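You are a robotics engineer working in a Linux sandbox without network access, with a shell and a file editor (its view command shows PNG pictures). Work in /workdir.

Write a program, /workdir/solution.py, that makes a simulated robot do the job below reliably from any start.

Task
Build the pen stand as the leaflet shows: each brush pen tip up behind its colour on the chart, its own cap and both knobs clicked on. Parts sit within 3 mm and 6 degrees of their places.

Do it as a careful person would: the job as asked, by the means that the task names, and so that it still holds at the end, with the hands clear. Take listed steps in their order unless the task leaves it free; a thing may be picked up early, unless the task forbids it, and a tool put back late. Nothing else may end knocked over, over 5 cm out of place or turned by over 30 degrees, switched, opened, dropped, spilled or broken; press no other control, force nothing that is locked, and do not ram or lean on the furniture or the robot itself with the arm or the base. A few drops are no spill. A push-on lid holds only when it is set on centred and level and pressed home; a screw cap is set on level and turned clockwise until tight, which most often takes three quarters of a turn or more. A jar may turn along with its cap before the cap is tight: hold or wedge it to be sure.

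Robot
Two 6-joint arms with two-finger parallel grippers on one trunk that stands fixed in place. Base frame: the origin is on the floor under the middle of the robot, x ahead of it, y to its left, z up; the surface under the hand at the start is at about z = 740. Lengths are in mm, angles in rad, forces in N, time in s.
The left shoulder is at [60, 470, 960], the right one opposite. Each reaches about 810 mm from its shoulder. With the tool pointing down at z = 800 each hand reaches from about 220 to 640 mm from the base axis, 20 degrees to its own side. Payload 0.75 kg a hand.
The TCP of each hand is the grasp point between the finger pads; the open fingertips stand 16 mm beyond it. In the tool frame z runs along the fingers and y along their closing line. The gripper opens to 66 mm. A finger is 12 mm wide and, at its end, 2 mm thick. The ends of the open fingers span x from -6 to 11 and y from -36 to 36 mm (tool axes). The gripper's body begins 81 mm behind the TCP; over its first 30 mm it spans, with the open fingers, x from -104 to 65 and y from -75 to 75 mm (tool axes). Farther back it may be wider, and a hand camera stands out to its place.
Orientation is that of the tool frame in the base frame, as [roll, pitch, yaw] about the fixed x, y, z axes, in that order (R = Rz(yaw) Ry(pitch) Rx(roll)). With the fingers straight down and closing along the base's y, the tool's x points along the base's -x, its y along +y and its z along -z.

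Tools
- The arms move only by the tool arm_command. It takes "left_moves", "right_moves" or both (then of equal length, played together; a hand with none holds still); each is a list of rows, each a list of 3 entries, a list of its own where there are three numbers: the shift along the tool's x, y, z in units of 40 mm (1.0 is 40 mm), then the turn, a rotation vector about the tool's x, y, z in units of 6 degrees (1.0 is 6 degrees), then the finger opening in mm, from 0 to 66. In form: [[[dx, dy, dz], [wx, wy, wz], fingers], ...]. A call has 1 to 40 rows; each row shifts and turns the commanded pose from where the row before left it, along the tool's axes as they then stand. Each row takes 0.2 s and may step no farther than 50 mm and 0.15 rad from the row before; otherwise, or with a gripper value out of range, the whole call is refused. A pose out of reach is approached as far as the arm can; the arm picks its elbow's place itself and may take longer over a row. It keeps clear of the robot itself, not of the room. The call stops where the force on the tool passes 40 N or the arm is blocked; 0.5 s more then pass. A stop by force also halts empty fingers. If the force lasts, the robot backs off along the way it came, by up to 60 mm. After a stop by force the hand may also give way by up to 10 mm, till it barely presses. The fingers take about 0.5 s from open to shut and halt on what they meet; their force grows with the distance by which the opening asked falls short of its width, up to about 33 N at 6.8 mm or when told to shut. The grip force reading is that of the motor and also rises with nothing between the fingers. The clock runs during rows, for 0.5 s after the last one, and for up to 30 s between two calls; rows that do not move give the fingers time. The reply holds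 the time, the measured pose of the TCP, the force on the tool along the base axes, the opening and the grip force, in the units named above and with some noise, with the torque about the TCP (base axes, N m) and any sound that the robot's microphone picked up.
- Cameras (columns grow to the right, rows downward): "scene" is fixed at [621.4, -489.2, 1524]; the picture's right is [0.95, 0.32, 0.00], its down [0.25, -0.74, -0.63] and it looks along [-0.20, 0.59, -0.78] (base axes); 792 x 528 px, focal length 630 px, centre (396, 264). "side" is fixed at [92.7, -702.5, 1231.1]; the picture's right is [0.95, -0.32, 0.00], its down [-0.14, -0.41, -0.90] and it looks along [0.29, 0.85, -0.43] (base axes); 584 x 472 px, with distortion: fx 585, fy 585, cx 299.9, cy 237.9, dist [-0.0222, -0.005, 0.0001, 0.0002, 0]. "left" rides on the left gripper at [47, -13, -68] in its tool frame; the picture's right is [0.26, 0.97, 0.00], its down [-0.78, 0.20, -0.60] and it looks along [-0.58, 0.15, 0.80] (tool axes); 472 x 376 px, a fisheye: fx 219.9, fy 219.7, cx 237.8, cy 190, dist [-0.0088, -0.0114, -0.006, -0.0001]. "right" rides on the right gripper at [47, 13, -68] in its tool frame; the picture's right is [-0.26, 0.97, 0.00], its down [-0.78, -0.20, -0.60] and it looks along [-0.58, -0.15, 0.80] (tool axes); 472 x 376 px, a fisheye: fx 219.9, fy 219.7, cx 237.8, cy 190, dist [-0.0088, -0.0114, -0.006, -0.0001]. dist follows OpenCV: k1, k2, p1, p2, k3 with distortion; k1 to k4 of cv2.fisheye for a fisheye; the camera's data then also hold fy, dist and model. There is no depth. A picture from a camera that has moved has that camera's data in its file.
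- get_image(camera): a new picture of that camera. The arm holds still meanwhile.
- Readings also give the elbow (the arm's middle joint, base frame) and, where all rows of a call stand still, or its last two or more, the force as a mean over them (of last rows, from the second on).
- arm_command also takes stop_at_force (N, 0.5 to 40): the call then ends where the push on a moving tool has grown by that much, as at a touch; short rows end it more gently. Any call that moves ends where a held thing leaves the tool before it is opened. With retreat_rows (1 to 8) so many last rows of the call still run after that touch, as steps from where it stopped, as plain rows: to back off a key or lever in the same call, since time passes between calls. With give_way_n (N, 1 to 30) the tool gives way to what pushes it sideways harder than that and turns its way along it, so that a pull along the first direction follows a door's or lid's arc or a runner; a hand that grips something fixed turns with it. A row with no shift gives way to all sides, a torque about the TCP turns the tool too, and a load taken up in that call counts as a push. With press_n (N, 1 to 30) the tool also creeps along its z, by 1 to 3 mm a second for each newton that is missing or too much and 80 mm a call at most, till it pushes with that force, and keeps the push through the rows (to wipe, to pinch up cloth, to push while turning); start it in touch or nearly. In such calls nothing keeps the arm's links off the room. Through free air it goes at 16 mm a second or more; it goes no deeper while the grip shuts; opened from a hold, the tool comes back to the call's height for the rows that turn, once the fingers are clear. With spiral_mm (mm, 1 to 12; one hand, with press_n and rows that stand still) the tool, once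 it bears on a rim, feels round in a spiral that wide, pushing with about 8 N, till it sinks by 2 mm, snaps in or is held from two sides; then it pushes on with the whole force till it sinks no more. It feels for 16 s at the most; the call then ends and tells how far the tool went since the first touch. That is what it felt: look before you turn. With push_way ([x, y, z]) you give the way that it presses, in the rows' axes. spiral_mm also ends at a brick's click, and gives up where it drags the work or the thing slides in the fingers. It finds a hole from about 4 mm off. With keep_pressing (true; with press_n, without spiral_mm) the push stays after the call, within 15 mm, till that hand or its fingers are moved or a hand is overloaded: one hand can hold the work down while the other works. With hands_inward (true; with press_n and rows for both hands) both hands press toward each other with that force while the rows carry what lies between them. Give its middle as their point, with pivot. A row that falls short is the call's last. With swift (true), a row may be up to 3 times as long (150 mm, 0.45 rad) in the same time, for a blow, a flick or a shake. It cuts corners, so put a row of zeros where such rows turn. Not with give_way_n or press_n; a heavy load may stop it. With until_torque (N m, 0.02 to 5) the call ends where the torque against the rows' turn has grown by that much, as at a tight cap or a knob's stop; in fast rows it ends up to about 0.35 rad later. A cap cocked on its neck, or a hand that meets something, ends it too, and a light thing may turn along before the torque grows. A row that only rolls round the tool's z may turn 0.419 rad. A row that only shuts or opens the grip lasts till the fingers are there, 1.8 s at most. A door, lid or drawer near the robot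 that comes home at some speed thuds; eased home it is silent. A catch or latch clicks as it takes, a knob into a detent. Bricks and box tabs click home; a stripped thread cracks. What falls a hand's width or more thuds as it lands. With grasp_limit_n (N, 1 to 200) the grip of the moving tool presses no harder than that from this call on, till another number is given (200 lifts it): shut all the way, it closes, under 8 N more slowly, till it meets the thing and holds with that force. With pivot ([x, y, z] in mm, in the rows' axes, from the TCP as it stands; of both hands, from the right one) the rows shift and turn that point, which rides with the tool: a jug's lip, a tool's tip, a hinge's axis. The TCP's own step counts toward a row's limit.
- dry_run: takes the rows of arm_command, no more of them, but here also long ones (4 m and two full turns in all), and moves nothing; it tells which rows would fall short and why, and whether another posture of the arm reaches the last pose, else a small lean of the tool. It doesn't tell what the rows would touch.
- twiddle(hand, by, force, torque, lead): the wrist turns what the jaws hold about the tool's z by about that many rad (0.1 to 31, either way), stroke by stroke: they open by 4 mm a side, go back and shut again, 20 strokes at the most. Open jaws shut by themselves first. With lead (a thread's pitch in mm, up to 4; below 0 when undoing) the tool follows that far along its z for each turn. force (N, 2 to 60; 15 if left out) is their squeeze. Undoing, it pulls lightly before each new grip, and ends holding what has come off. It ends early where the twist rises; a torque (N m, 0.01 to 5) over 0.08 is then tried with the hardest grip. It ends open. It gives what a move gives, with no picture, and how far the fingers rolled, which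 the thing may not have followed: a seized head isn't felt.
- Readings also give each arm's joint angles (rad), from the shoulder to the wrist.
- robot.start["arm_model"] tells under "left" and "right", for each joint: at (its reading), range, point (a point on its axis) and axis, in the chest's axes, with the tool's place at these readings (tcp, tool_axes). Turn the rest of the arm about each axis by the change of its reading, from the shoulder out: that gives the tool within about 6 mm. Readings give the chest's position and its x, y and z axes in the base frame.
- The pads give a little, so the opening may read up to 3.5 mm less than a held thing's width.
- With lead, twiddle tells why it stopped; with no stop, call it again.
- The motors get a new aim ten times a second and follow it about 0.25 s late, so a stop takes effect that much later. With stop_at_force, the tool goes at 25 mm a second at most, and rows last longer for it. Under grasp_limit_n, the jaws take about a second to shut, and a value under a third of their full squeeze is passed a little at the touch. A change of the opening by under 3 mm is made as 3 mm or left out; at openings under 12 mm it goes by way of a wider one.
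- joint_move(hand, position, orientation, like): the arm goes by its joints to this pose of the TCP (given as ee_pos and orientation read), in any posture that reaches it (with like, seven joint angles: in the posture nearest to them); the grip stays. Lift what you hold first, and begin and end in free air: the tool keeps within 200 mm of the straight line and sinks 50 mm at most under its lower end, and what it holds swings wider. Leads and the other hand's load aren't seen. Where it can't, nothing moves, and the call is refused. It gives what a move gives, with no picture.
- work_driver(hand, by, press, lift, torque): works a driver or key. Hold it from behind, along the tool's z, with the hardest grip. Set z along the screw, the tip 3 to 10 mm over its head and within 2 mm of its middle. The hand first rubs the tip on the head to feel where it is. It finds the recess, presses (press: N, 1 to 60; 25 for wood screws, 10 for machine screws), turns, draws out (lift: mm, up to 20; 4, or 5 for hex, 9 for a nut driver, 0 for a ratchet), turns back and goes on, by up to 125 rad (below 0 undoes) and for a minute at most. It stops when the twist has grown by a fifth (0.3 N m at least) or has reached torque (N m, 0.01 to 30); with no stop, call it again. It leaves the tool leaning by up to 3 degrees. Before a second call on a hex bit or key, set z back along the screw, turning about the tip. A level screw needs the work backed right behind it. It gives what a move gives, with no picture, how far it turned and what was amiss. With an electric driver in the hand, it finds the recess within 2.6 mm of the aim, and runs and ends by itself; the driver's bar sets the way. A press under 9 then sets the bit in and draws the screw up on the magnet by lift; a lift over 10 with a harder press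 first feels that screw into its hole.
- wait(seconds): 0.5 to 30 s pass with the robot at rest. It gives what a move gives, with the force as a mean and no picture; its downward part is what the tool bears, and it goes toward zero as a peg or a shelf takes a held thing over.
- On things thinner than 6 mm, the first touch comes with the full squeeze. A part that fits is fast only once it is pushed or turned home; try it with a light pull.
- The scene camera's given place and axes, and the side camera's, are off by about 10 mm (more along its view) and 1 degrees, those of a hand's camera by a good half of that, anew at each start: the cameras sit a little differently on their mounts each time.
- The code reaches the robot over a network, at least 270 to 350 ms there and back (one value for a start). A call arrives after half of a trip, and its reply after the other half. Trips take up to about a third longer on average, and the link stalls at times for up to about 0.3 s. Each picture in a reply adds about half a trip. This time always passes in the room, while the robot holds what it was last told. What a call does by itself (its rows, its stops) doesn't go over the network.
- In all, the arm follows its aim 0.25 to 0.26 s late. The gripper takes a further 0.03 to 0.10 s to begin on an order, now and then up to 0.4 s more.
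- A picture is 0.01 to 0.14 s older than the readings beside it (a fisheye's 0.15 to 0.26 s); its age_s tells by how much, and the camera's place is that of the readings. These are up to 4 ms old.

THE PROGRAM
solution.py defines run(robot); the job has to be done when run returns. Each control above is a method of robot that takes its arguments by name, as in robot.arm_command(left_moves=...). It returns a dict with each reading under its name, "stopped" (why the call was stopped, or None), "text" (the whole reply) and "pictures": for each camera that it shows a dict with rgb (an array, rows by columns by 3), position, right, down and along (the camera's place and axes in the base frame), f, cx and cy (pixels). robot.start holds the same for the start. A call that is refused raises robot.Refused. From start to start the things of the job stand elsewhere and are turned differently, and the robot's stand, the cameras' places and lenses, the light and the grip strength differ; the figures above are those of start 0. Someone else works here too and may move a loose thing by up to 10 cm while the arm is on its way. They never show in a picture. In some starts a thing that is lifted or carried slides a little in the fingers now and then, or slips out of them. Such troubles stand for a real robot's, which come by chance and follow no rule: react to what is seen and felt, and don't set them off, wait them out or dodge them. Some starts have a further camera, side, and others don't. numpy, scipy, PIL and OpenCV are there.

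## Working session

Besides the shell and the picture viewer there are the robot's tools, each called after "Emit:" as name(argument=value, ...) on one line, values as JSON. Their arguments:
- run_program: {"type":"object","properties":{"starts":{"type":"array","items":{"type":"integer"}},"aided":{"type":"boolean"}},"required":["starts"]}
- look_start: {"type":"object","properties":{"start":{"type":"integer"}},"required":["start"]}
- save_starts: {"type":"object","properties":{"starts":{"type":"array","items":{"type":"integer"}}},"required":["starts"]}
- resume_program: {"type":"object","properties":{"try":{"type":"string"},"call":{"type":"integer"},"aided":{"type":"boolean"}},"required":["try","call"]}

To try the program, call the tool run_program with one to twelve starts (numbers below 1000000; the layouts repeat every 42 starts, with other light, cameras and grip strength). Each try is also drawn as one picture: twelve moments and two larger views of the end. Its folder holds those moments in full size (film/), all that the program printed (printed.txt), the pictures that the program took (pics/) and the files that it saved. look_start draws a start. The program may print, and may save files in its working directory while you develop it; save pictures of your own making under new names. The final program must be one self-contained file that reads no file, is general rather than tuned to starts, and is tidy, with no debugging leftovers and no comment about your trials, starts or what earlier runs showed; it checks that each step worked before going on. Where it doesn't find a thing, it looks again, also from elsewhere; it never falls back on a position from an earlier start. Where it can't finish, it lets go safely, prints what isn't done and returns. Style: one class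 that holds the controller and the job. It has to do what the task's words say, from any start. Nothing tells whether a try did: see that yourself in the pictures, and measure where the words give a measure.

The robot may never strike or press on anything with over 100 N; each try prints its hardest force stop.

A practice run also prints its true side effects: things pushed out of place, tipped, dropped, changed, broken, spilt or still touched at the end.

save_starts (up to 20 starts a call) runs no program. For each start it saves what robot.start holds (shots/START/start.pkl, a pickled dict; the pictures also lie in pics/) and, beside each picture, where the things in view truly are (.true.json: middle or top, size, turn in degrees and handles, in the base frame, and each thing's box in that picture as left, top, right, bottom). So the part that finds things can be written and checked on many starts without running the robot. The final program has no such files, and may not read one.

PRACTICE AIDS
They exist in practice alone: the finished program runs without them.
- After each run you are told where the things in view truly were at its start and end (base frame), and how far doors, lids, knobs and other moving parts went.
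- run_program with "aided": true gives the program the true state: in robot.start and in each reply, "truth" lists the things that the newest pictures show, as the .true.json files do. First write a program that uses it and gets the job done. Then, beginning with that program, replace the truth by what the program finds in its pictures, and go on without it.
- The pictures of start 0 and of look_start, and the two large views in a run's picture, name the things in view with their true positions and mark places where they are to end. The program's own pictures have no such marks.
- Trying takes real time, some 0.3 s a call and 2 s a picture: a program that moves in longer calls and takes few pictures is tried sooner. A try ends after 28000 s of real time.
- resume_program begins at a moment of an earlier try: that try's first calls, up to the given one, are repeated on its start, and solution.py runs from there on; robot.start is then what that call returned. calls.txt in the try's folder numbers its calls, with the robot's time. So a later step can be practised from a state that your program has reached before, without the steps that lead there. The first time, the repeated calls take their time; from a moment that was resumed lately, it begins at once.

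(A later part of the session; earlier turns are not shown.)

```bash
cd /workdir; cat src/e_motion.py
```

```text
    # ------------------------------------------------------------ moving

    def order(self, hand, aims, pace=35.0, **options):
        """Leads the motors' aim through joint angles. Gives why it stopped, if it did."""
        arm = self.arms[hand]
        rows, trail = [], [arm.aim]
        for aim in aims:
            for q in subdivided(hand, trail[-1], aim, pace):
                step = between(forward(hand, trail[-1]), forward(hand, q))
                rows.append([list(step[:3] / 40), list(np.degrees(step[3:]) / 6), arm.opening])
                trail.append(q)
        for first in range(0, len(rows), 40):
            self.reading = self.robot.arm_command(**{hand + "_moves": rows[first:first + 40]},
                                                  **options)
            self.adopt(self.reading)
            self.clicked |= any(sound in str(self.reading.get("heard")) for sound in ("snap", "click"))
            if self.reading["stopped"] or "press_n" in options:
                arm.aim, arm.more_play = arm.q, 0.5 * arm.more_play
                return self.reading["stopped"]
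        arm.aim = trail[-1]
        return None

    def aims(self, hand, path):
        """Aims past each of these true joint angles by what sag and friction take.

        Also gives the way that each joint turns last.
        """
        arm = self.arms[hand]
        q, aims, way = arm.q, [], np.zeros(6)
        for goal in path:
            change, q = goal - arm.offsets - q, goal - arm.offsets
            way = np.where(abs(change) > 0.0005, np.sign(change), way)
            ahead, back = play(hand, q) + arm.more_play
            aims.append(q - np.select([way > 0, way < 0], [ahead, back], (ahead + back) / 2))
        return aims, way

    def follow(self, hand, path, pace=35.0, learn=False):
        """Goes through true joint angles, and may learn from where the arm comes to rest."""
        arm = self.arms[hand]
        aims, way = self.aims(hand, path)
        stopped = self.order(hand, aims + aims[-1:], pace)
        if stopped:
            raise Trouble(f"the {hand} hand was {stopped}")
        if learn:
            gains = np.where([way > 0, way < 0], 0.45, 0.2) * abs(way)
            arm.more_play += gains * np.clip(self.posture(hand) - path[-1], -0.015, 0.015)
        else:
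            arm.more_play *= 0.8 if pace > 20 else 1

    def posture(self, hand):
        return self.arms[hand].q + self.arms[hand].offsets

    def glide(self, hand, goal, pace=10.0, learn=True):
        """Takes the tool straight to a pose."""
        tool = self.arms[hand].tool
        start, path = self.pose(tool), [self.posture(hand)]
        step = between(start, goal)
        count = int(max(abs(step / spread(pace, 3)))) + 1
        for k in range(1, count + 1):
            path.append(approach(hand, path[-1], start @ motion(step * k / count) @ inv(tool.local)))
        self.follow(hand, path[1:], 1.3 * pace + 8, learn)

    def steer(self, hand, node, goal, tolerance):
        """Brings the tool, or what it holds, to a pose. Gives by how much it is still off."""
        off = between(goal, self.pose(node))
        stalls = 0
        for _ in range(7):
            if (abs(off) < tolerance).all() or stalls > 6:
                break
            self.glide(hand, goal @ self.relation(node, self.arms[hand].tool)[0], 6)
            last, off = off, between(goal, self.pose(node))
            stalls += norm(off[:3]) * (norm((off - last)[:3]) < max(0.6, norm(off[:3]) / 3))
        return off

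    def push(self, hand, force):
        """Presses straight down on what the tool touches, by aiming the soft joints past it."""
        arm, q = self.arms[hand], self.posture(hand)
        torques = jacobian(hand, q)[:3].T @ forward(hand, q)[2, :3] * -force
        ahead, back = play(hand, q) + arm.more_play
        slack = arm.q - (ahead + back) / 2
        full = slack + torques / STIFFNESS + np.tanh(torques / 500) * (back - ahead) / 2
        self.order(hand, [*np.linspace(slack, full, 7), full, full])
        self.relax(hand)

    def relax(self, hand):
        """Aims the motors at where the arm is, so that it presses on nothing."""
        arm = self.arms[hand]
        self.order(hand, [arm.q - (play(hand, arm.q) + arm.more_play).mean(0)] * 2)

    def set_fingers(self, hand, opening, squeeze=200):
        arm = self.arms[hand]
        arm.opening = float(opening)
        self.order(hand, [arm.aim + 1e-5] * 4, grasp_limit_n=squeeze)

    def anchor(self, hand):
        """Gives the motors a known aim again after a search has left it adrift."""
        arm = self.arms[hand]
        tool = forward(hand, arm.q)
        arm.aim, arm.adrift = arm.q, False
        self.reading = self.robot.joint_move(
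            hand=hand, position=tool[:3, 3].tolist(), like=np.insert(arm.q, 2, 0).tolist(),
            orientation=Rotation.from_matrix(tool[:3, :3]).as_euler("xyz").tolist())
        self.adopt(self.reading)

    def surroundings(self, hand, but=()):
        """All that a hand and its load must keep off."""
        arm = self.arms[hand]
        return gather(self.solids(but=[arm.tool, arm.holds, *but]) + self.furniture)

    def moving_solid(self, hand):
        arm = self.arms[hand]
        load = [(arm.holds.shape.solid, arm.holds.local)] if arm.holds else []
        return gather([(gripper(round(max(arm.width, arm.opening))), np.eye(4))] + load)

    def raised(self, hand, q, height):
        """A posture with the tool higher up, and drawn in where the reach ends."""
        tool = shift(z=height) @ forward(hand, q)
        wrist = apply(tool, (0, 0, -WRIST_TO_TCP)) - shoulder(hand)
        flat = np.hypot(*wrist[:2])
        room = np.sqrt(max((REACH - 10) ** 2 - wrist[2] ** 2, 0))
        higher = inverse(hand, shift(*wrist[:2] * min(room / flat - 1, 0)) @ tool)
        if higher is None or abs(higher - q).max() > 1:
            return q - (0, height / 500, 0, 0, 0, 0)
        return higher

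    def route(self, hand, goal):
        """A way through joint angles that keeps off everything, or None."""
        start, body, scene = self.posture(hand), self.moving_solid(hand), self.surroundings(hand)
        ends = [forward(hand, q) for q in (start, goal)]
        near = [clearance(body, end, scene) - 1.5 for end in ends]

        @lru_cache(maxsize=None)
        def margin(a, b):
            """The least gap along a leg, but for the stretches that leave a tight end."""
            least = np.inf
            for q in subdivided(hand, np.array(a), np.array(b), 18):
                tool = forward(hand, q)
                gap = clearance(body, tool, scene)
                if gap < min(there + max(0.1, 0.1 - there / 40) * norm((tool - end)[:3, 3])
                             for there, end in zip(near, ends)):
                    least = min(least, gap)
                if least < 4:
                    break
            return least

        ladders = [[q] + [self.raised(hand, q, height) for height in (40, 90, 160, 240)]
                   for q in (start, goal)]
        rungs = sorted(product(range(5), repeat=2), key=sum)
        for needed, detour, (up, down) in product((18, 10, 4), ([], [rest_posture(hand)]), rungs):
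            path = ladders[0][:up + 1] + detour + ladders[1][down::-1]
            if all(margin(tuple(a), tuple(b)) >= needed for a, b in zip(path, path[1:])):
                return [q for last, q in zip(path, path[1:]) if abs(q - last).max() > 1e-4]
        return None

    def travel(self, hand, goal):
        """Goes to a posture through free air, after the other hand has made way if need be."""
        if self.arms[hand].adrift:
            self.anchor(hand)
        path = self.route(hand, goal)
        if path is None and abs(self.posture(OTHER[hand]) - rest_posture(OTHER[hand])).max() > 0.1:
            aside = self.route(OTHER[hand], rest_posture(OTHER[hand]))
            if aside:
                self.follow(OTHER[hand], aside)
                path = self.route(hand, goal)
        if path is None:
            raise Trouble(f"no free way for the {hand} hand")
        if path:
            self.follow(hand, path)
        if self.strayed(hand, goal):
            self.anchor(hand)
            self.follow(hand, [goal], 12)
            if self.strayed(hand, goal):
                raise Trouble(f"the {hand} arm is held back")

    def strayed(self, hand, goal):
        off = between(forward(hand, goal), forward(hand, self.posture(hand)))
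        return norm(off[:3]) > 10 or norm(off[3:]) > radians(3)

    def rise(self, hand, least):
        """Lifts a hand by at least so much, and till it and its load are above the racks."""
        tool = self.pose(self.arms[hand].tool)
        lowest = apply(tool, self.moving_solid(hand).cloud)[:, 2].min()
        self.glide(hand, shift(z=max(least, TABLE + 45 - lowest)) @ tool, learn=False)

    def rest(self, hand):
        if abs(self.posture(hand) - rest_posture(hand)).max() > 0.1:
            self.travel(hand, rest_posture(hand))

    # ------------------------------------------------------------ choosing where to look from

    def gaze(self, hand, point, heading, lean, roll, reach):
        """The tool's pose that has a point this far off, in the free part of the picture."""
        ahead = apply(self.arms[hand].camera.local, reach * unit(np.array([0, -0.4, 1])))
        return shift(*point) @ pointing(heading, lean, roll) @ shift(*-ahead)

    def vantage(self, hand, point, nodes, doubt, reaches, rolls=(0,), keep_off=(),
                limit=np.inf):
        """The posture from which a picture of these nodes leaves the least doubt, or None."""
        arm, belief, start = self.arms[hand], self.belief(), self.posture(hand)
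        body = self.moving_solid(hand)
        scene = gather([(self.surroundings(hand), np.eye(4)), *keep_off])
        view = Record(hand=hand, lens=self.lenses[hand], rgb=self.lenses[hand]["rgb"])
        toward = np.degrees(np.arctan2(*(point - shoulder(hand))[1::-1]))
        best, least = None, limit
        for swing, lean, roll in product(range(-90, 91, 30), (10, 30, 48, 64), rolls):
            for reach in reaches:
                tool = self.gaze(hand, point, toward + swing, lean, roll, reach)
                q = inverse(hand, tool)
                if (q is not None and apply(tool, body.cloud)[:, 2].min() > TABLE + 55
                        and clearance(body, tool, scene) > 22):
                    break
            else:
                continue
            self.suppose(hand, q - arm.offsets)
            for node in nodes:
                pose, rows = self.relation(arm.camera, node)
                edges = self.outline(view, node, pose)
                if edges:
                    design = design_matrix(edges, *imaged(view, edges, pose))
                    self.narrow(rows, information(design, 0.5 * edges.worth))
            cost = doubt() + 0.08 * abs(q - start).max()
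            self.believe(belief)
            if cost < least:
                best, least = q, cost
        return best
```

```bash
cd /workdir; cat src/h_work.py
```

```text
    # ------------------------------------------------------------ taking and putting

    def look(self, hand, *nodes):
        """Learns from a new picture. Gives how well the last node fits, or None if unseen."""
        view = self.take_view(hand)
        return [self.match(view, node) for node in nodes][-1]

    def holder(self, part):
        return next((hand for hand, arm in self.arms.items() if arm.holds is part), None)

    def travel_to(self, hand, tool):
        q = inverse(hand, tool, REACH + 8)
        if q is None:
            raise Trouble(f"the {hand} arm does not reach there")
        self.rest(OTHER[hand])
        self.travel(hand, q)

    def take(self, part, hold):
        hand, arm, width = hold.hand, self.arms[hold.hand], hold.grip.width

        def tool(way):
            return self.backed_off(self.pose(part) @ hold.on_part, way)

        arm.opening = min(width + 30, OPEN)
        self.travel_to(hand, tool(55))
        self.loosen(part, resting_error(part.shape, self.pose(part), 1, 0.7, 0.2))
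        shares = [self.look(hand, part)]
        arm.opening = width + hold.gape
        if shares[0] is None or shares[0] >= 0.55:
            self.glide(hand, tool(22), 12)
            shares.append(self.look(hand, part))
        shares = [share for share in shares if share is not None]
        if max(shares, default=0) < 0.7 or min(shares) < 0.55:
            part.misses.append(self.middle(part))
            raise Lost(part)
        for way, tolerance in ((22, spread((5, 3, 6), 3)), (0, spread((1.8, 1.5, 1.5), 2))):
            if (abs(self.steer(hand, arm.tool, tool(way), tolerance)) > 2.2 * tolerance).any():
                raise Trouble(f"the {hand} hand does not get to the {part.name}")
        self.set_fingers(hand, 0)
        part.source = self.pose(part)
        held = inv(self.pose(arm.tool)) @ self.pose(part) @ hold.spin
        off = between(inv(hold.grip.pose), held) * (1, 0, 1, 0, 1, 0)
        self.assume(part, arm.tool, inv(hold.grip.pose) @ motion(off), np.zeros(6))
        arm.holds, arm.grip = part, hold.grip
        self.check_grip(hand)
        self.allow_slip(hand, 0.7, 1.0, sideways=0.3)
        self.rise(hand, hold.station.entry + 8)
        self.track(hand)

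    def gripping(self, hand):
        arm = self.arms[hand]
        return max(arm.grip.width - 4.5, 1.5) < arm.width < arm.grip.width + 3

    def check_grip(self, hand):
        if not self.gripping(hand):
            raise Lost(self.arms[hand].holds)

    def allow_slip(self, hand, mm, degrees, sideways=0.05):
        """Admits that a held part may have slid or pivoted between the finger pads."""
        part = self.arms[hand].holds
        carry = adjoint(inv(part.local) @ shift(2.5, 0, 8))
        # A stubby part has no lever to pivot by.
        degrees *= min(np.ptp(part.shape.solid.cloud, axis=0).max() / 70, 1) ** 2
        error = spread((mm, sideways, mm), (2 * sideways, degrees, 2 * sideways))
        carry[5] *= not part.shape.round
        self.cov[part.at, part.at] += carry @ np.diag(error ** 2) @ carry.T

    def track(self, hand, *landmarks, eye=None):
        """Measures anew how a part sits in a hand and, by the landmarks, where the foot is."""
        part = self.arms[hand].holds
        self.check_grip(hand)
        view = self.take_view(eye or hand)
        shares = [self.match(view, node, 0.65) for node in landmarks]
        if shares and shares[0] is not None and max(share or 0 for share in shares) < 0.45:
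            raise Lost(self.foot)
        before, fits = self.belief(), []
        for mm, degrees, unlikely in ((0.15, 0.25, 0), (2, 0.5, 0.05), (2, 4, 0.12), (7, 12, 0.2)):
            self.allow_slip(hand, mm, degrees)
            # The chart shows edge-on to its own hand's camera, and is easily mistaken there.
            enough = 0.85 if part is self.chart and eye is None else 0.6 + unlikely
            share = self.match(view, part, enough) or 0
            if share >= enough:
                fits.append((share - unlikely, self.belief()))
            self.believe(before)
            if share > 0.88:
                break
        if fits:
            self.believe(max(fits, key=lambda fit: fit[0])[1])
        elif eye is None:
            self.allow_slip(hand, 1, 2)
        self.note('track', view, part, landmarks, [round(float(f[0]), 2) for f in fits])

    def doubt(self, part):
        """How unsure it is, in mm, where the end of a held part is over the foot."""
        _, rows = self.relation(self.foot, part)
        lever = 0 if part.shape.round else 100
        weights = np.square([1, 1, 0.5, 25, 25 + lever / 3, lever])
        return np.sqrt(np.diag(rows @ self.cov @ rows.T) @ weights)

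    def landmarks(self):
        return [node for node in (self.foot, self.deck) if self.foot in (node, node.parent)]

    def watch(self, part, hold):
        """Has the other hand's camera measure a held part over its place."""
        other = OTHER[hold.hand]
        point = apply(hold.station.pose, (0, 0, hold.station.entry + 15))
        if self.go_to_see(other, point, [part, *self.landmarks()], lambda: 3 * self.doubt(part),
                          (150, 200, 270, 350),
                          keep_off=[(self.moving_solid(hold.hand), hold.tool)]):
            self.track(hold.hand, *self.landmarks(), eye=other)

    def seat_of(self, hold, height=0.0):
        """The pose of a held part at a height over its station."""
        return shift(z=height) @ self.pose(self.foot) @ hold.station.on_foot @ hold.spin

    def height(self, part, hold):
        """How far the held part still has to go down, where it is gripped."""
        return (self.pose(self.arms[hold.hand].tool) - self.seat_of(hold) @ inv(part.local))[2, 3]

    def sink(self, part, hold, rims, floor=-6.0):
        """Lowers a held part till it bears on something, by short steps where it may touch."""
        height = self.height(part, hold)
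        while height > floor + 1:
            ahead = max([rim for rim in rims if rim < height + 3], default=0)
            goal = max(min(height - 4, ahead + 3), floor)
            self.glide(hold.hand, self.seat_of(hold, goal) @ inv(part.local), 6, learn=False)
            self.note('down', part, self.seat_of(hold))
            last, height = height, self.height(part, hold)
            if last - height < 0.35 * min(last - goal, 4):
                break
        return height

    def put(self, part, hold):
        """Sets a held part into a station and lets go of it."""
        hand, entry = hold.hand, hold.station.entry
        self.loosen(self.foot, spread((0.4, 0.4, 0), (0, 0, 0.1)))
        self.travel_to(hand, self.seat_of(hold, entry + 25) @ inv(part.local))
        self.track(hand, *self.landmarks())
        if abs(between(hold.grip.pose, inv(part.local)) / spread(4, 6)).max() > 1:
            raise Trouble(f"the {part.name} slid in the fingers")
        self.glide(hand, self.seat_of(hold, entry + 10) @ inv(part.local))
        self.track(hand, *self.landmarks())
        if entry:
            self.insert(part, hold)
            self.release(hand, hold.gape)
        else:
            self.sink(part, hold, ())
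            self.release(hand, hold.gape)
            rest = self.seat_of(hold)
            rest[:2, 3] = part.local[:2, 3]
            self.assume(part, None, rest, resting_error(part.shape, rest, 2, 3))

    def displace(self, part, way):
        """Takes a held part to be farther this way, in the base frame, than the pictures say."""
        part.local = inv(self.pose(part.parent)) @ shift(*way) @ self.pose(part)

    def insert(self, part, hold):
        """Leads a held part into or onto its seat, feeling round each rim that it meets.

        Where that fails, it tries beside the seat, first the way that the cameras see worst.
        """
        hand, shape, height = hold.hand, part.shape, hold.station.entry
        floor, home = 0 if part is self.chart else -6, shape.snap + 3
        tolerance = spread((0.8, 0.8, 2), (0.9, 0.9, 3 if shape.round else 0.35))
        self.clicked = False
        for attempt, aside in enumerate([(0, 0), (0, 0), (0, 1), (0, -1), (1, 0), (-1, 0)]):
            if attempt:
                self.allow_slip(hand, 0.7, 2)
                self.glide(hand, shift(z=7) @ self.pose(self.arms[hand].tool), learn=False)
                self.track(hand, *self.landmarks())
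                height = min(rim for rim in (*shape.rims, hold.station.entry)
                             if rim > min(height - 5, hold.station.entry - 1))
            if self.doubt(part) > (0.7 if attempt else 1.3):
                self.watch(part, hold)
            rows = self.relation(self.foot, part)[1][:2]
            ways = self.pose(part)[:3, :2] @ np.linalg.eigh(rows @ self.cov @ rows.T)[1]
            self.displace(part, ways @ aside * (2.5 if shape.round else 1.5))
            self.steer(hand, part, self.seat_of(hold, height + 4), tolerance)
            self.note('above', part, self.seat_of(hold, height + 4))
            height = self.sink(part, hold, shape.rims, floor)
            if height > home:
                self.feel_in(hand)
                self.note('felt', part, self.seat_of(hold))
                sank, height = height - self.height(part, hold), self.height(part, hold)
                if sank > 2:
                    off = (self.seat_of(hold) - self.pose(part))[:3, 3] * (1, 1, 0)
                    self.displace(part, off * shape.round * (norm(off) < 4))
                    height = self.sink(part, hold, shape.rims, floor)
            if height < home:
                break
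        else:
            raise Trouble(f"the {part.name} does not go in")
        if part is self.chart:
            to_the_end = shift(-np.sign(hold.spin[2, 0]) * 6.5)
            self.glide(hand, self.seat_of(hold) @ to_the_end @ inv(part.local), 3, learn=False)
            self.note('down', part, self.seat_of(hold))
        for force in (12, 20, 28) if shape.snap else ():
            if not self.clicked:
                self.push(hand, force)
                self.note('down', part, self.seat_of(hold))
        self.relax(hand)

    def feel_in(self, hand):
        """Searches round a rim under light pressure till the held part sinks in."""
        arm = self.arms[hand]
        down = -self.pose(arm.tool)[2, :3]
        arm.adrift = not self.order(hand, [arm.aim] * 2, press_n=4, spiral_mm=3,
                                    push_way=down.tolist())
        self.loosen(self.foot, spread((0.6, 0.6, 0), (0, 0, 0.2)))
        self.allow_slip(hand, 0.7, 1.5)
        self.track(hand, *self.landmarks())

    def release(self, hand, gape, unevenness=3.0):
        """Eases the grip so that the part settles, opens the fingers and backs off."""
        arm = self.arms[hand]
        part, pose = arm.holds, self.pose(arm.holds)
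        self.set_fingers(hand, 0, 2)
        self.set_fingers(hand, arm.grip.width + gape)
        arm.holds = None
        self.assume(part, None, pose, resting_error(part.shape, pose, 2, 3, unevenness))
        self.loosen(self.foot, spread((1, 1, 0), (0, 0, 0.3)))
        self.glide(hand, self.backed_off(self.pose(arm.tool), 55), learn=False)

    def nudge(self, part):
        """Presses on top of a part with shut fingertips, harder each time, till it clicks."""
        station = self.station(part.shape, self.pose(part))
        _, holds = self.best_leg([station], product(HANDS, part.shape.nudges), self.obstacles(part))
        if not holds:
            raise Trouble(f"no finger reaches the top of the {part.name}")
        hand, arm = holds[0].hand, self.arms[holds[0].hand]

        def tool(height):
            return shift(z=height) @ self.pose(part) @ holds[0].on_part

        arm.opening = 0.0
        self.travel_to(hand, tool(22))
        self.look(hand, *self.landmarks(), part)
        self.steer(hand, arm.tool, tool(5), spread(1.3, 3))
        self.glide(hand, tool(-2), 4, learn=False)
        for force in (14, 22, 30):
            if not self.clicked:
                self.push(hand, force)
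                self.note('push', force, self.clicked, between(tool(0), self.pose(arm.tool))[:3])
        self.rise(hand, 30)
        self.loosen(self.foot, spread((1, 1, 0), (0, 0, 0.3)))
        return hand
```

```bash
cd /workdir; cat src/i_job.py; cat src/g_plan.py
```

```text
    # ------------------------------------------------------------ the job

    def furnish(self):
        """Marks the racks, the leaflet's easel and the ground beside the kit as taken."""
        found = [part for part in self.parts if part.local is not None]
        self.furniture = [(part.shape.rack, part.local) for part in found
                          if part.shape.rack and part.local[2, 3] > TABLE + 2.5
                          and (part not in self.pens or part.local[2, 3] > TABLE + 13)]
        x, y = self.foot.local[:2, 3]
        cloud = np.vstack([apply(part.local, part.shape.solid.cloud) for part in found])
        right, left = cloud[:, 1].min() - 35, cloud[:, 1].max() + 35
        beside = cloud[(cloud[:, 0] > x + 140) & (cloud[:, 1] < y - 150), 1]
        edge = beside.max(initial=y - 330) + 20
        easel = (oblong(x + 160, x + 400, edge, y + 280, 0), oblong(x + 315, x + 400, edge, y + 280, 270))
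        zones = solid(easel, block(x - 260, x + 400, left, 900, 0, 35),
                      block(x - 30, x + 400, left + 40, 900, 0, 115),
                      block(x - 260, x + 400, -900, right, 0, 40),
                      block(x + 40, x + 400, -900, right, 0, 60), pitch=20)
        self.furniture += [(STAND, np.eye(4)), (zones, shift(z=TABLE))]
        knobs = [knob.local[:3, 3] for knob in self.knobs if knob in found and knob.local[2, 3] > TABLE + 10]
        if len(knobs) == 2:
            dx, dy, _ = (knobs[0] - knobs[1]) * np.sign(knobs[0][1] - knobs[1][1])
            self.furniture.append((KNOB_RACK, shift(*np.mean(knobs, 0)) @ turn("z", -np.arctan2(dx, dy))))
        caps = np.array([cap.local[:2, 3] for cap in self.caps
                         if cap in found and cap.local[2, 2] > 0.9 and cap.local[2, 3] > TABLE + 5])
        if len(caps) > 1:
            caps = caps[np.argsort(caps[:, 1])]
            way, span = unit(caps[-1] - caps[0]), round(norm(caps[-1] - caps[0]) / 40)
            for k in range(span - 6, 7):
                self.furniture.append((PEG, shift(*caps[0] + 40 * k * way, TABLE)
                                       @ turn("z", -np.arctan2(*way))))

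    def look_around(self, x, y, span=45):
        """Close pictures of a place on the table, from the nearer free hand."""
        hand = min(HANDS, key=lambda hand: (bool(self.arms[hand].holds), y * SIDE[hand]))
        self.arms[hand].opening = OPEN
        self.rest(OTHER[hand])
        return [self.prepare(self.overview(hand, x + dx, y + dy, 215))
                for dx, dy in ((-30, -span), (40, 0), (-30, span))]

    def locate(self, part):
        """Finds a part: where it was last, then all over the table, then lying askew."""
        near, places = part.last, [part.last]
        views = self.look_around(*near)
        if self.find(part, views, near, 700) > SURE:
            return
        views += [self.prepare(view) for view in self.survey()]
        for _, pose in candidates(part.shape, views, near, 700)[:8]:
            if len(places) < 3 and min(norm(pose[:2, 3] - places, axis=1)) > 70:
                places.append(pose[:2, 3])
                views += self.look_around(*places[-1])
        quality, belief = self.find(part, views, near, 700), self.belief()
        if quality < SURE and self.find(part, views, near, 700, 7) < quality + 0.08:
            self.believe(belief)
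            if not quality:
                raise Trouble(f"the {part.name} is not to be seen")

    def locate_foot(self):
        """Finds the foot again after it was moved, by guesses ever farther from where it was."""
        last, fits = self.foot.local, []
        offsets = sorted(product(range(-120, 121, 24), repeat=2), key=norm)
        for view in self.look_around(*last[:2, 3]):
            self.adopt(view.reading)
            before = self.belief()
            for x, y in offsets:
                self.assume(self.foot, None, last @ shift(x, y), spread((12, 12, 0.3), (0.1, 0.1, 6)))
                share = self.match(view, self.foot, 0.8) or 0
                if share >= 0.8:
                    fits.append((share + (self.match(view, self.foot, 0.8) or 0), self.belief()))
                self.believe(before)
                if fits and fits[-1][0] > 1.92:
                    break
            if fits:
                self.believe(max(fits, key=lambda fit: fit[0])[1])
                break
        self.adopt(self.reading)
        if not fits:
            raise Trouble("the foot is not to be seen")

    def explore(self):
        """Finds the foot and all the parts of the kit."""
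        views, qualities = self.calibrate(), {}
        for group in ([self.deck], [self.chart], self.pens, self.pillars, self.knobs, self.caps):
            for part in group:
                part.last = self.foot.local[:2, 3]
                qualities[part] = self.find(part, views, part.last)
            places = [self.middle(part)[:2] for part in group if qualities[part]]
            if len(places) > 2:
                near = np.median(places, 0)
                views = views + self.look_around(*near, 100)
                for part in group:
                    part.last, qualities[part] = near, self.find(part, views, near, 700)
        self.note('found', *[f'{p.name} {q:.2f}' for p, q in qualities.items() if q < 1.1])
        self.furnish()
        for part, quality in qualities.items():
            if quality < SURE:
                self.locate(part)
                self.furnish()

    def recover(self, trouble):
        """Gets the hands clear after a step went wrong, and forgets where lost things were."""
        lost = [trouble.part] if isinstance(trouble, Lost) else []
        for hand, arm in self.arms.items():
            if arm.holds and not self.gripping(hand):
                lost.append(arm.holds)
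                self.set_fingers(hand, min(max(arm.width, arm.grip.width) + 10, OPEN))
                self.assume(arm.holds, None, self.pose(arm.holds), np.zeros(6))
                arm.holds = None
        for part in set(lost) - {self.foot}:
            part.last = self.middle(part)[:2]
            part.parent = part.local = None
        for hand, arm in self.arms.items():
            tool = self.pose(arm.tool)
            if clearance(self.moving_solid(hand), tool, self.surroundings(hand)) < 15:
                self.rise(hand, arm.holds.shape.entry + 20 if arm.holds else 40)
        if self.foot in lost:
            self.locate_foot()

    def go_to_see(self, hand, point, nodes, doubt, reaches, **options):
        """Takes a free hand to where a picture leaves the least doubt. Gives if there is a way."""
        self.arms[hand].opening = OPEN
        q = self.vantage(hand, point, nodes, doubt, reaches, **options)
        if q is None or self.route(hand, q) is None:
            return False
        self.travel(hand, q)
        return True

    def sight(self, hand, cap, face):
        """How large the face at an end of a cap shows to a camera."""
        eye = self.pose(self.arms[hand].camera)[:3, 3]
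        free = ~hidden(eye, apply(face, ring(6, 0)), gather(self.solids([cap], hand)))
        eye = apply(inv(face), eye)
        return free.mean() ** 3 * max(-unit(eye)[2], 0) ** 2 * 150 / norm(eye)

    def orient(self, cap):
        """Finds out which end of a cap is the open one, by the shade in its hollow."""
        free = [hand for hand in HANDS if not self.arms[hand].holds]
        for sign, end in ((1, np.eye(4)), (-1, CAP_REVERSED)):
            face = self.pose(cap) @ end
            for hand in sorted(free, key=lambda hand: face[:3, 2] @ (shoulder(hand) - face[:3, 3])):
                if abs(cap.odds) >= 1:
                    break
                if OTHER[hand] in free:
                    self.rest(OTHER[hand])
                if self.go_to_see(hand, face[:3, 3], [], lambda: 1 - 12 * self.sight(hand, cap, face),
                                  (115, 140, 170, 210), rolls=(-60, 0, 60), limit=0):
                    view = self.take_view(hand)
                    share = self.match(view, cap, 0.7) or 0
                    self.note('end', view, cap, end, self.sight(hand, cap, face))
                    if share >= 0.7:
                        seen = self.relation(self.arms[hand].camera, cap)[0] @ end
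                        weight = 20 * min(self.sight(hand, cap, face), 0.5)
                        cap.odds += sign * weight * (hollowness(view, seen) - 0.15)
        self.note('odds', cap.odds)
        if cap.odds < 0:
            carry = adjoint(inv(CAP_REVERSED))
            self.cov[cap.at] = carry @ self.cov[cap.at]
            self.cov[:, cap.at] = self.cov[:, cap.at] @ carry.T
            cap.local, cap.odds = cap.local @ CAP_REVERSED, -cap.odds

    def seated(self, part, place, hand):
        """Checks by sight whether a part sits at its place or hangs above it."""
        error = spread((0.8, 0.8, 1), (1.2, 1.2, 0 if part.shape.round else 0.2))
        views, fits = [], []
        for eye in (hand, hand, OTHER[hand]):
            self.assume(part, self.foot, place, error)
            if views:
                self.rest(OTHER[eye])
                if not self.go_to_see(eye, self.middle(part), [self.foot, part],
                                      lambda: 3 * self.doubt(part), (150, 200, 270)):
                    continue
            views.append(self.take_view(eye))
            for landmark in set(self.landmarks()) - {part}:
                self.match(views[-1], landmark, 0.65)
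            before, fits = self.belief(), []
            for hang in (np.eye(4), *part.shape.hangs):
                self.assume(part, self.foot, place @ hang, error)
                shares = [self.rematch(view, part) for view in views]
                shares = [share for share in shares if share is not None] or [0]
                fits.append(Record(mean=np.mean(shares), best=max(shares), belief=self.belief()))
                self.believe(before)
            fits[0].mean += 0.3 if self.clicked and part.shape.snap else 0.03
            self.note('seated', views[-1], part, fits)
            if fits[0].best > 0.7 and all(fits[0].mean > fit.mean + 0.1 for fit in fits[1:]):
                break
        likeliest = max(fits, key=lambda fit: fit.mean)
        self.believe(likeliest.belief)
        if likeliest.best < 0.6:
            raise Lost(part)
        return likeliest is fits[0]

    def install(self, part, place):
        """Takes a part to its place on the foot, over stopovers and mishaps."""
        self.shunned = []
        for _ in range(12):
            if part.local is None:
                self.locate(part)
            if part in self.caps and part.odds < 1:
                self.orient(part)
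            goal = self.station(part.shape, self.pose(self.foot) @ place, part.shape.entry,
                                spins=CHART_ENTRIES if part is self.chart else None)
            hold = self.plan(part, goal)
            self.note('plan', part, hold, hold.station is goal)
            try:
                if not self.holder(part):
                    self.take(part, hold)
                    continue
                self.put(part, hold)
                if hold.station is not goal:
                    continue
                seat = place if part is self.chart else place @ hold.spin
                done = self.seated(part, seat, hold.hand)
                if part.shape.snap and not self.clicked:
                    done = self.seated(part, seat, self.nudge(part))
                if done:
                    return
            except (Trouble, self.robot.Refused) as trouble:
                self.note('TROUBLE', trouble)
                self.recover(trouble)
            self.shunned.append(hold)
        raise Trouble(f"the {part.name} does not get to its place")

    def put_aside(self, part):
        """Frees the hand that holds a part: puts that on the table, or where it came from."""
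        scene = self.obstacles(part)
        for station in self.stopovers(part, scene) + [self.station(part.shape, part.source)]:
            if self.holder(part):
                _, holds = self.best_leg([station], self.as_held(self.holder(part)), scene)
                try:
                    if holds:
                        self.put(part, holds[0])
                except (Trouble, self.robot.Refused) as trouble:
                    self.recover(trouble)

    def steps(self):
        """The steps of the leaflet, each a list of parts with their places on the foot."""
        ends = sorted(PILLAR_X, key=lambda x: -x * self.foot.local[1, 0])
        pillars, knobs = (sorted(pair, key=lambda part: -part.local[1, 3])
                          for pair in (self.pillars, self.knobs))
        return [[(pillar, shift(x, ROW_Y, -PEG_LENGTH)) for pillar, x in zip(pillars, ends)],
                [(self.deck, shift(0, ROW_Y, DECK_Z))],
                [(knob, shift(x, ROW_Y, DECK_Z + DECK_THICKNESS)) for knob, x in zip(knobs, ends)],
                [(self.chart, shift(0, SLOT_Y, -HOLE_DEPTH))],
                [(pen, shift(x, ROW_Y, -HOLE_DEPTH)) for pen, x in zip(self.pens, PEN_X)],
                [(cap, shift(x, ROW_Y, CAP_Z)) for cap, x in zip(self.caps, PEN_X)]]

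    def carry_out(self, step):
        """Installs the parts of a step. One that gives trouble is tried again after the others."""
        for part, place in 2 * step:
            try:
                if part not in self.done:
                    self.install(part, place)
                    self.done.append(part)
            except (Trouble, self.robot.Refused) as trouble:
                print(f"Trouble: {trouble}.")
                if self.holder(part):
                    self.put_aside(part)
        return all(part in self.done for part, _ in step)

    def build(self):
        try:
            self.explore()
            for step in self.steps():
                if not self.carry_out(step):
                    break
        except (Trouble, self.robot.Refused) as trouble:
            print(f"Trouble: {trouble}.")
        for hand in HANDS:
            try:
                self.rest(hand)
            except (Trouble, self.robot.Refused) as trouble:
                print(f"The {hand} hand stays where it is: {trouble}.")
        missing = [part.name for part in self.parts if part not in self.done]
        print("Not in place: " + ", ".join(missing) if missing else "The pen stand is built.")

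    # ------------------------------------------------------------ planning

    def station(self, shape, pose, entry=0.0, tilts=(0,), spins=None):
        """A place for a part, with the turns from there that serve as well."""
        angles = range(0, 360, 15 if shape.round else 180 if shape is DECK else 360)
        spins = spins or [turn("z", radians(angle)) for angle in angles]
        return Record(pose=pose, on_foot=inv(self.pose(self.foot)) @ pose, entry=entry, holds={},
                      turns=list(product(spins, tilts)))

    def holds(self, station, hand, grip):
        """The ways for a hand to have a grip on a part at a station, the handiest first."""
        if (hand, grip) not in station.holds:
            found = station.holds[hand, grip] = []
            for spin, tilt in station.turns:
                tool = station.pose @ spin @ grip.pose
                if tilt:
                    pivot = frame(station.pose[:3, :3], apply(tool, (0, 0, 10)))
                    tool = pivot @ turn("x", radians(tilt)) @ inv(pivot) @ tool
                handy = tool[2, 2] < 0.1 + grip.slack / 10 and spin[2, 0] * grip.pose[0, 3] <= 0
                q = inverse(hand, tool, REACH + grip.slack) if handy else None
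                if q is not None:
                    # The straighter the elbow, the less steady the aim.
                    cost = (0.09 / np.sin((q[2] - ELBOW_BEND) / 2) ** 2 + np.exp((0.4 - q[4]) / 0.15)
                            + np.exp((q[4] - 2.1) / 0.1) + 0.1 * (q[3] ** 2 + q[5] ** 2)
                            + (1 + tool[2, 2]) + tilt ** 2 / 40 + (spin[2, 0] / 0.08) ** 2)
                    cost += sum(5 * np.exp(-norm(between(failed.tool, tool) / spread(40, 25)) ** 2)
                                for failed in self.shunned if failed.hand == hand)
                    found.append(Record(hand=hand, grip=grip, station=station, spin=spin,
                                        tool=tool, q=q, cost=cost, gape=None,
                                        on_part=inv(station.pose) @ tool))
            found.sort(key=lambda hold: hold.cost)
        return station.holds[hand, grip]

    @staticmethod
    def backed_off(tool, way):
        """The tool's pose on its way from a hold: back along its fingers and upward."""
        return shift(*way * unit((0, 0, 0.6) - tool[:3, 2])) @ tool

    def check_room(self, hold, scene):
        """Chooses how wide the fingers open for a hold, and adds what tightness costs."""
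        grip, entry = hold.grip, hold.station.entry
        tools = [hold.tool, self.backed_off(hold.tool, 15), self.backed_off(hold.tool, 55),
                 shift(z=entry / 2 + 8) @ hold.tool, shift(z=entry + 25) @ hold.tool]
        hold.gape, cost = 0, np.inf
        postures = [inverse(hold.hand, tool, REACH + 4 + grip.slack) for tool in tools]
        if all(q is not None and abs(q - hold.q).max() < 1.2 for q in postures):
            body = gather([(gripper(grip.width + 8, fingers=False), np.eye(4))])
            room = min(clearance(body, tool, scene) for tool in tools)
            for gape in (16, 10, 6) if room > 4 - grip.slack else ():
                fingers = gather([(gripper(grip.width + gape, False), np.eye(4))])
                gap = min(clearance(fingers, tool, scene) for tool in tools)
                price = 6 / gape + np.exp((8 - room) / 4) + 1.5 * np.exp(-gap / 1.2)
                if gap > -1 - grip.slack and price < cost:
                    hold.gape, cost = gape, price
        hold.cost += cost

    def best_hold(self, station, hand, grip, scene, limit):
        best = None
        for hold in self.holds(station, hand, grip):
            if hold.gape is None and hold.cost < limit:
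                self.check_room(hold, scene)
            if hold.cost < limit:
                best, limit = hold, hold.cost
        return best

    def best_leg(self, stations, options, scene):
        """The hand and grip that best serve at all these stations: their cost, and the holds."""
        bounds = [(grip.cost + sum(min((hold.cost for hold in self.holds(station, hand, grip)),
                                       default=np.inf) for station in stations), hand, grip)
                  for hand, grip in options]
        best, limit = [], 40.0
        for bound, hand, grip in sorted(bounds, key=lambda entry: entry[0]):
            holds, cost = [], grip.cost
            for station in stations if bound < limit else ():
                hold = self.best_hold(station, hand, grip, scene, limit - cost)
                if not hold:
                    break
                holds, cost = holds + [hold], cost + hold.cost
            if len(holds) == len(stations):
                best, limit = holds, cost
        return (limit if best else np.inf), best

    def as_held(self, hand):
        arm = self.arms[hand]
        return [(hand, Record(pose=inv(arm.holds.local), width=arm.grip.width, cost=0, slack=3))]

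    def stopovers(self, part, scene):
        """Places between the arms where a part can wait for another grip."""
        shape, foot = part.shape, self.pose(self.foot)
        if shape is PILLAR:
            return [self.station(shape, foot @ shift(x, ROW_Y, -PEG_LENGTH), PEG_LENGTH)
                    for x in PEN_X[1::2]]
        spots = np.array(list(product(foot[0, 3] + np.arange(-220, -50, 12),
                                      foot[1, 3] + np.arange(-270, 100, 12), [TABLE + 4])))
        stations = []
        for rest in shape.stopovers:
            body = apply(rest, shape.solid.cloud)[::9] * (1, 1, 0)
            room = np.min([np.minimum(distance(spots + at, scene), 30) for at in body], 0)
            room[spots[:, 0] + body[:, 0].min() < foot[0, 3] - 235] = 0
            worth = room - 0.1 * np.hypot(spots[:, 0] - 200, 1.5 * spots[:, 1])
            for _ in range(2 if len(shape.stopovers) > 1 else 3):
                if (room > 12).any():
                    spot = spots[np.argmax(np.where(room > 12, worth, -np.inf))]
                    stations.append(self.station(shape, shift(*spot[:2], TABLE) @ rest))
                    room[norm(spots - spot, axis=1) < 60] = 0
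        return stations

    def obstacles(self, part):
        tools = [arm.tool for arm in self.arms.values()]
        return gather(self.solids(but=[part, *tools]) + self.furniture)

    def plan(self, part, goal):
        """The next hold on a part's way to a goal: to take it or, if it is held, to put it."""
        scene, anyhow = self.obstacles(part), list(product(HANDS, part.shape.grips))
        start, choices = [], [anyhow]
        if self.holder(part):
            choices = [self.as_held(self.holder(part))]
        else:
            tilts = (0, -4, 4, -8, 8, -13, 13, -18, 18) if part is self.chart else (0,)
            lift = max(12, part.shape.entry * (part.parent is self.foot))
            start = [self.station(part.shape, self.pose(part), lift, tilts)]
            choices.append([(hand, Record(**{**vars(grip), "slack": 2})) for hand, grip in anyhow])
        for options in choices:
            least, best = self.best_leg(start + [goal], options, scene)
            for stop in self.stopovers(part, scene) if least > 14 else ():
                cost, holds = self.best_leg(start + [stop], options, scene)
                if cost + 4 < least:
                    cost += 4 + min(self.best_leg([stop, goal], anyhow, scene)[0], 50)
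                    if cost < least:
                        least, best = cost, holds
            if best:
                return best[0]
        raise Trouble(f"no grip takes the {part.name} to its place")
```

```bash
cd /workdir; cat src/f_find.py; cat dev/tap.py; cat dev/ed.py dev/sum.sh dev/n.sh; ls runs | tail -30
```

```text
    # ------------------------------------------------------------ finding things

    def overview(self, hand, x, y, reach=270):
        """A picture from high above a place on the table, or as near to that as the arm gets."""
        for point in np.linspace((x, y, TABLE), (420, -250 * SIDE[hand], TABLE), 12):
            heading = np.degrees(np.arctan2(*(point - shoulder(hand))[1::-1])) / 2
            for lean in range(0, 60, 8):
                q = inverse(hand, self.gaze(hand, point, heading, lean, 0, reach), REACH - 25)
                if q is not None and self.route(hand, q) is not None:
                    self.travel(hand, q)
                    return self.take_view(hand)
        raise Trouble(f"the {hand} hand cannot look there")

    def rematch(self, view, node, enough=0.55):
        """Fits a node to an earlier picture."""
        self.adopt(view.reading)
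        share = self.match(view, node, enough)
        view.pose = self.pose(self.arms[view.hand].camera)
        return share

    def survey(self):
        """Pictures of the whole table."""
        views = []
        for hand in sorted(HANDS, key=lambda hand: abs(self.pose(self.arms[hand].tool)[1, 3])):
            self.rest(OTHER[hand])
            for x, y in ((620, 100), (470, 70), (310, 90), (310, 320), (470, 330), (620, 330)):
                views.append(self.overview(hand, x, -SIDE[hand] * y))
        return views

    def fit_fingers(self, hand, views):
        """Places a camera by its own fingers, in the mean of its pictures, where glare fades."""
        view = self.new_view(hand, self.lenses[hand], self.reading)
        view.rgb = np.mean([view.rgb] + [v.rgb for v in views if v.hand == hand], 0)
        for enough in (0.95, 0.9, 0.85, 0.8, 0.7):
            if (self.match(view, self.arms[hand].tool, enough) or 0) >= enough:
                return

    def find_foot(self, views):
        """Looks for the foot picture by picture, as these do not agree before calibration."""
        results = []
        for view in views:
            self.adopt(self.prepare(view).reading)
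            before = self.belief()
            for (_, pose), flip in product(candidates(FOOT, [view], (480, 40), 1500)[:2], (0, 1)):
                guess = pose @ turn("z", flip * np.pi) @ shift(y=-2 * ROW_Y * flip)
                self.assume(self.foot, None, guess, spread((14, 14, 0.5), (0.2, 0.2, 3)))
                share = self.match(view, self.foot, 0.85) or 0
                pose, _ = self.relation(self.arms[view.hand].camera, self.foot)
                edges = self.outline(view, self.foot, pose)
                if share >= 0.85 and edges and len(edges.points) > 200:
                    results.append((share, self.belief()))
                self.believe(before)
            if results and max(share for share, _ in results) > 0.97:
                break
        if results:
            self.believe(max(results, key=lambda result: result[0])[1])
        self.adopt(self.reading)
        return bool(results)

    def calibrate(self):
        """Surveys the table, and learns the robot's errors from its fingers and from the foot."""
        views = self.survey()
        for hand in HANDS:
            self.fit_fingers(hand, views)
        unknown = self.cov.copy()
        if not self.find_foot(views[7:8] + views[1:2] + views):
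            for hand, x, y in product(HANDS, (400, 540), (-100, 30, 160)):
                self.rest(OTHER[hand])
                if self.find_foot([self.overview(hand, x, y, 240)]):
                    break
            else:
                raise Trouble("the foot is not to be seen")
        for view in sorted(views, key=lambda view: norm((view.pose - self.foot.local)[:3, 3])):
            self.rematch(view, self.foot, 0.95)
        self.adopt(self.reading)
        close = []
        for hand in (views[-1].hand, views[0].hand):
            at = self.arms[hand].joints.at
            self.rest(OTHER[hand])
            for reach in (240, 200, 170, 170):
                q = self.vantage(hand, self.pose(self.foot)[:3, 3], [self.foot],
                                 lambda: np.linalg.slogdet(self.cov[at, at])[1],
                                 (reach, reach + 60), rolls=(-70, 0, 70))
                if q is not None:
                    self.travel(hand, q)
                    close.append(self.take_view(hand))
                    self.match(close[-1], self.foot, 0.8)
        # A second pass, starting near the answer, is free of the first one's rough guesses.
        self.cov = unknown
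        self.loosen(self.foot, spread((20, 20, 0.5), (0.2, 0.2, 4)))
        for view in close + views:
            self.rematch(view, self.foot, 0.8)
        return [self.prepare(view) for view in views]

    def verify(self, part, pose, views, unevenness):
        """Fits a part that rests near a pose to the nearest pictures. Gives how well they agree."""
        error = resting_error(part.shape, pose, 3 + unevenness / 2, 4 + unevenness, unevenness)
        self.assume(part, None, pose, error)
        shares = []
        for view in sorted(views, key=lambda view: norm(view.pose[:3, 3] - self.middle(part))):
            share = self.rematch(view, part, 0.6)
            shares += [] if share is None else [share]
            if len(shares) == (4 if max(shares, default=0) > 0.55 else 2):
                break
        return sum(sorted(shares)[-3:]) / (min(len(shares), 3) + 0.2)

    def find(self, part, views, near, roam=1500, unevenness=0.4):
        """Searches pictures for a part that lies or stands somewhere, likely near a place.

        Gives how convincing the best find is, or 0 if there is none.
        """
        part.parent = part.local = None
        others, before, results = gather(self.solids()), self.belief(), []
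        for score, pose in candidates(part.shape, views, near, roam)[:50]:
            if len(results) == 20 or any(0.95 + score / 2 < result[0] for result in results):
                break
            part.local = pose
            if distance([self.middle(part)], others)[0] > 2:
                score -= resemblance(part.shape, part.local, views)
                agreement = self.verify(part, pose, views, unevenness)
                score += resemblance(part.shape, part.local, views)
                score -= 0.3 * sum(norm(self.middle(part) - miss) < 15 for miss in part.misses)
                fits = agreement > 0.7 and distance([self.middle(part)], others)[0] > 2
                results.append((fits * (agreement + score / 2), self.belief()))
            self.believe(before)
        quality, belief = max([(0, before)] + results, key=lambda result: result[0])
        self.believe(belief)
        self.adopt(self.reading)
        self.results = results
        # The odds that a cap's open end is where it is thought to be: sure on a peg.
        part.odds = float(quality > 0 and part.local[2, 2] > 0.9 and part.local[2, 3] > TABLE + 5)
        return quality

import sys; sys.path[:0]=['/workdir','/workdir/dev']
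import pickle, time, traceback
from dbg import *
import ctypes,resource
cv2.setNumThreads(1)
    L=ctypes.CDLL(l); (getattr(L,'scipy_openblas_set_num_threads64_',None) or L.scipy_openblas_set_num_threads)(1)
class Tap:
    def __init__(s,robot): s.robot=robot; s.start=robot.start; s.Refused=robot.Refused; s.log=[]; s.n=0; s.spent=0
    def __getattr__(s,name):
        def call(**kw):
            t=time.time(); r=getattr(s.robot,name)(**kw); s.n+=1; s.spent+=time.time()-t
            c=dict(r)
            if c.get('pictures'): c['pictures']={k:{**p,'rgb':s.store(p['rgb'])} for k,p in c['pictures'].items()}
            s.log.append((name,kw,c)); return r
        return call
    def store(s,rgb):
        b=cv2.imencode('.png',rgb)[1]
        with open('pics.bin','ab') as F: a=F.tell(); F.write(b.tobytes())
        return [a,len(b)]
    def dump(s,**more): pickle.dump(dict(start=s.start,log=s.log,**more),open('log.pkl','wb'))
def load(run):
    D=pickle.load(open(f'/workdir/runs/{run}/log.pkl','rb'))
    for n,k,r in D['log']:
        for p in (r.get('pictures') or {}).values():
            if isinstance(p['rgb'],list): p['rgb']=np.memmap(f'/workdir/runs/{run}/pics.bin','u1','r',p['rgb'][0],p['rgb'][1])
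    return D
def unpack(r):
    r=dict(r)
    if r.get('pictures'): r['pictures']={k:{**p,'rgb':cv2.imdecode(p['rgb'],1)} for k,p in r['pictures'].items()}
    return r
class Replay:
    class Refused(Exception): pass
    def __init__(s,D): s.start=D['start']; s.log=D['log']; s.n=0
    def __getattr__(s,name):
        def call(**kw):
            if s.n>=len(s.log): raise EOFError
            n,k,r=s.log[s.n]; s.n+=1
            assert n==name,(s.n,n,name)
            return unpack(r)
        return call
import glob
def sub(a,b,f=None,n=1):
    fs=[x for x in sorted(glob.glob('/workdir/src/*.py')) if a in open(x).read()]
    assert len(fs)==1,(fs,a)
    s=open(fs[0]).read(); assert n!=1 or s.count(a)==1,(s.count(a),a); open(fs[0],'w').write(s.replace(a,b))
def method(name,text):
    import re
    for x in sorted(glob.glob('/workdir/src/*.py')):
        s=open(x).read(); m=re.search(r'^    def '+name+r'\(.*?(?=^    (def |@|# ---)|\Z)',s,re.S|re.M)
        if m: open(x,'w').write(s[:m.start()]+(text.strip('\n')+'\n\n' if text else '')+s[m.end():]); return
    assert 0,name
#!/bin/bash
for d in /workdir/runs/$1_*; do echo "== $(basename $d) done $(grep -c '=== done' $d/notes.txt) felt $(grep -c felt $d/notes.txt) push $(grep -c '] push' $d/notes.txt)"; grep -E "TROU|found| find|odds|TEXT" $d/notes.txt | grep -v -E "heard: (snap|click)'\]|first touch" | cut -c1-${2:-130} | head -${3:-14}; done
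#!/bin/bash
# n.sh RUN a b
awk -v a=$2 -v b=$3 '{n=substr($1,2)+0} n>=a && n<=b' /workdir/runs/$1/notes.txt | cut -c1-${4:-190}
023_start39
023_start4
024_start15
024_start17
024_start19
024_start28
024_start3
024_start35
024_start39
024_start4
025_start0
025_start15
025_start19
025_start28
025_start3
025_start35
025_start4
025_start9
026_start28
026_start3
027_start0
027_start15
027_start19
027_start24
027_start3
027_start35
027_start4
027_start9
028_start19
029_start19
```

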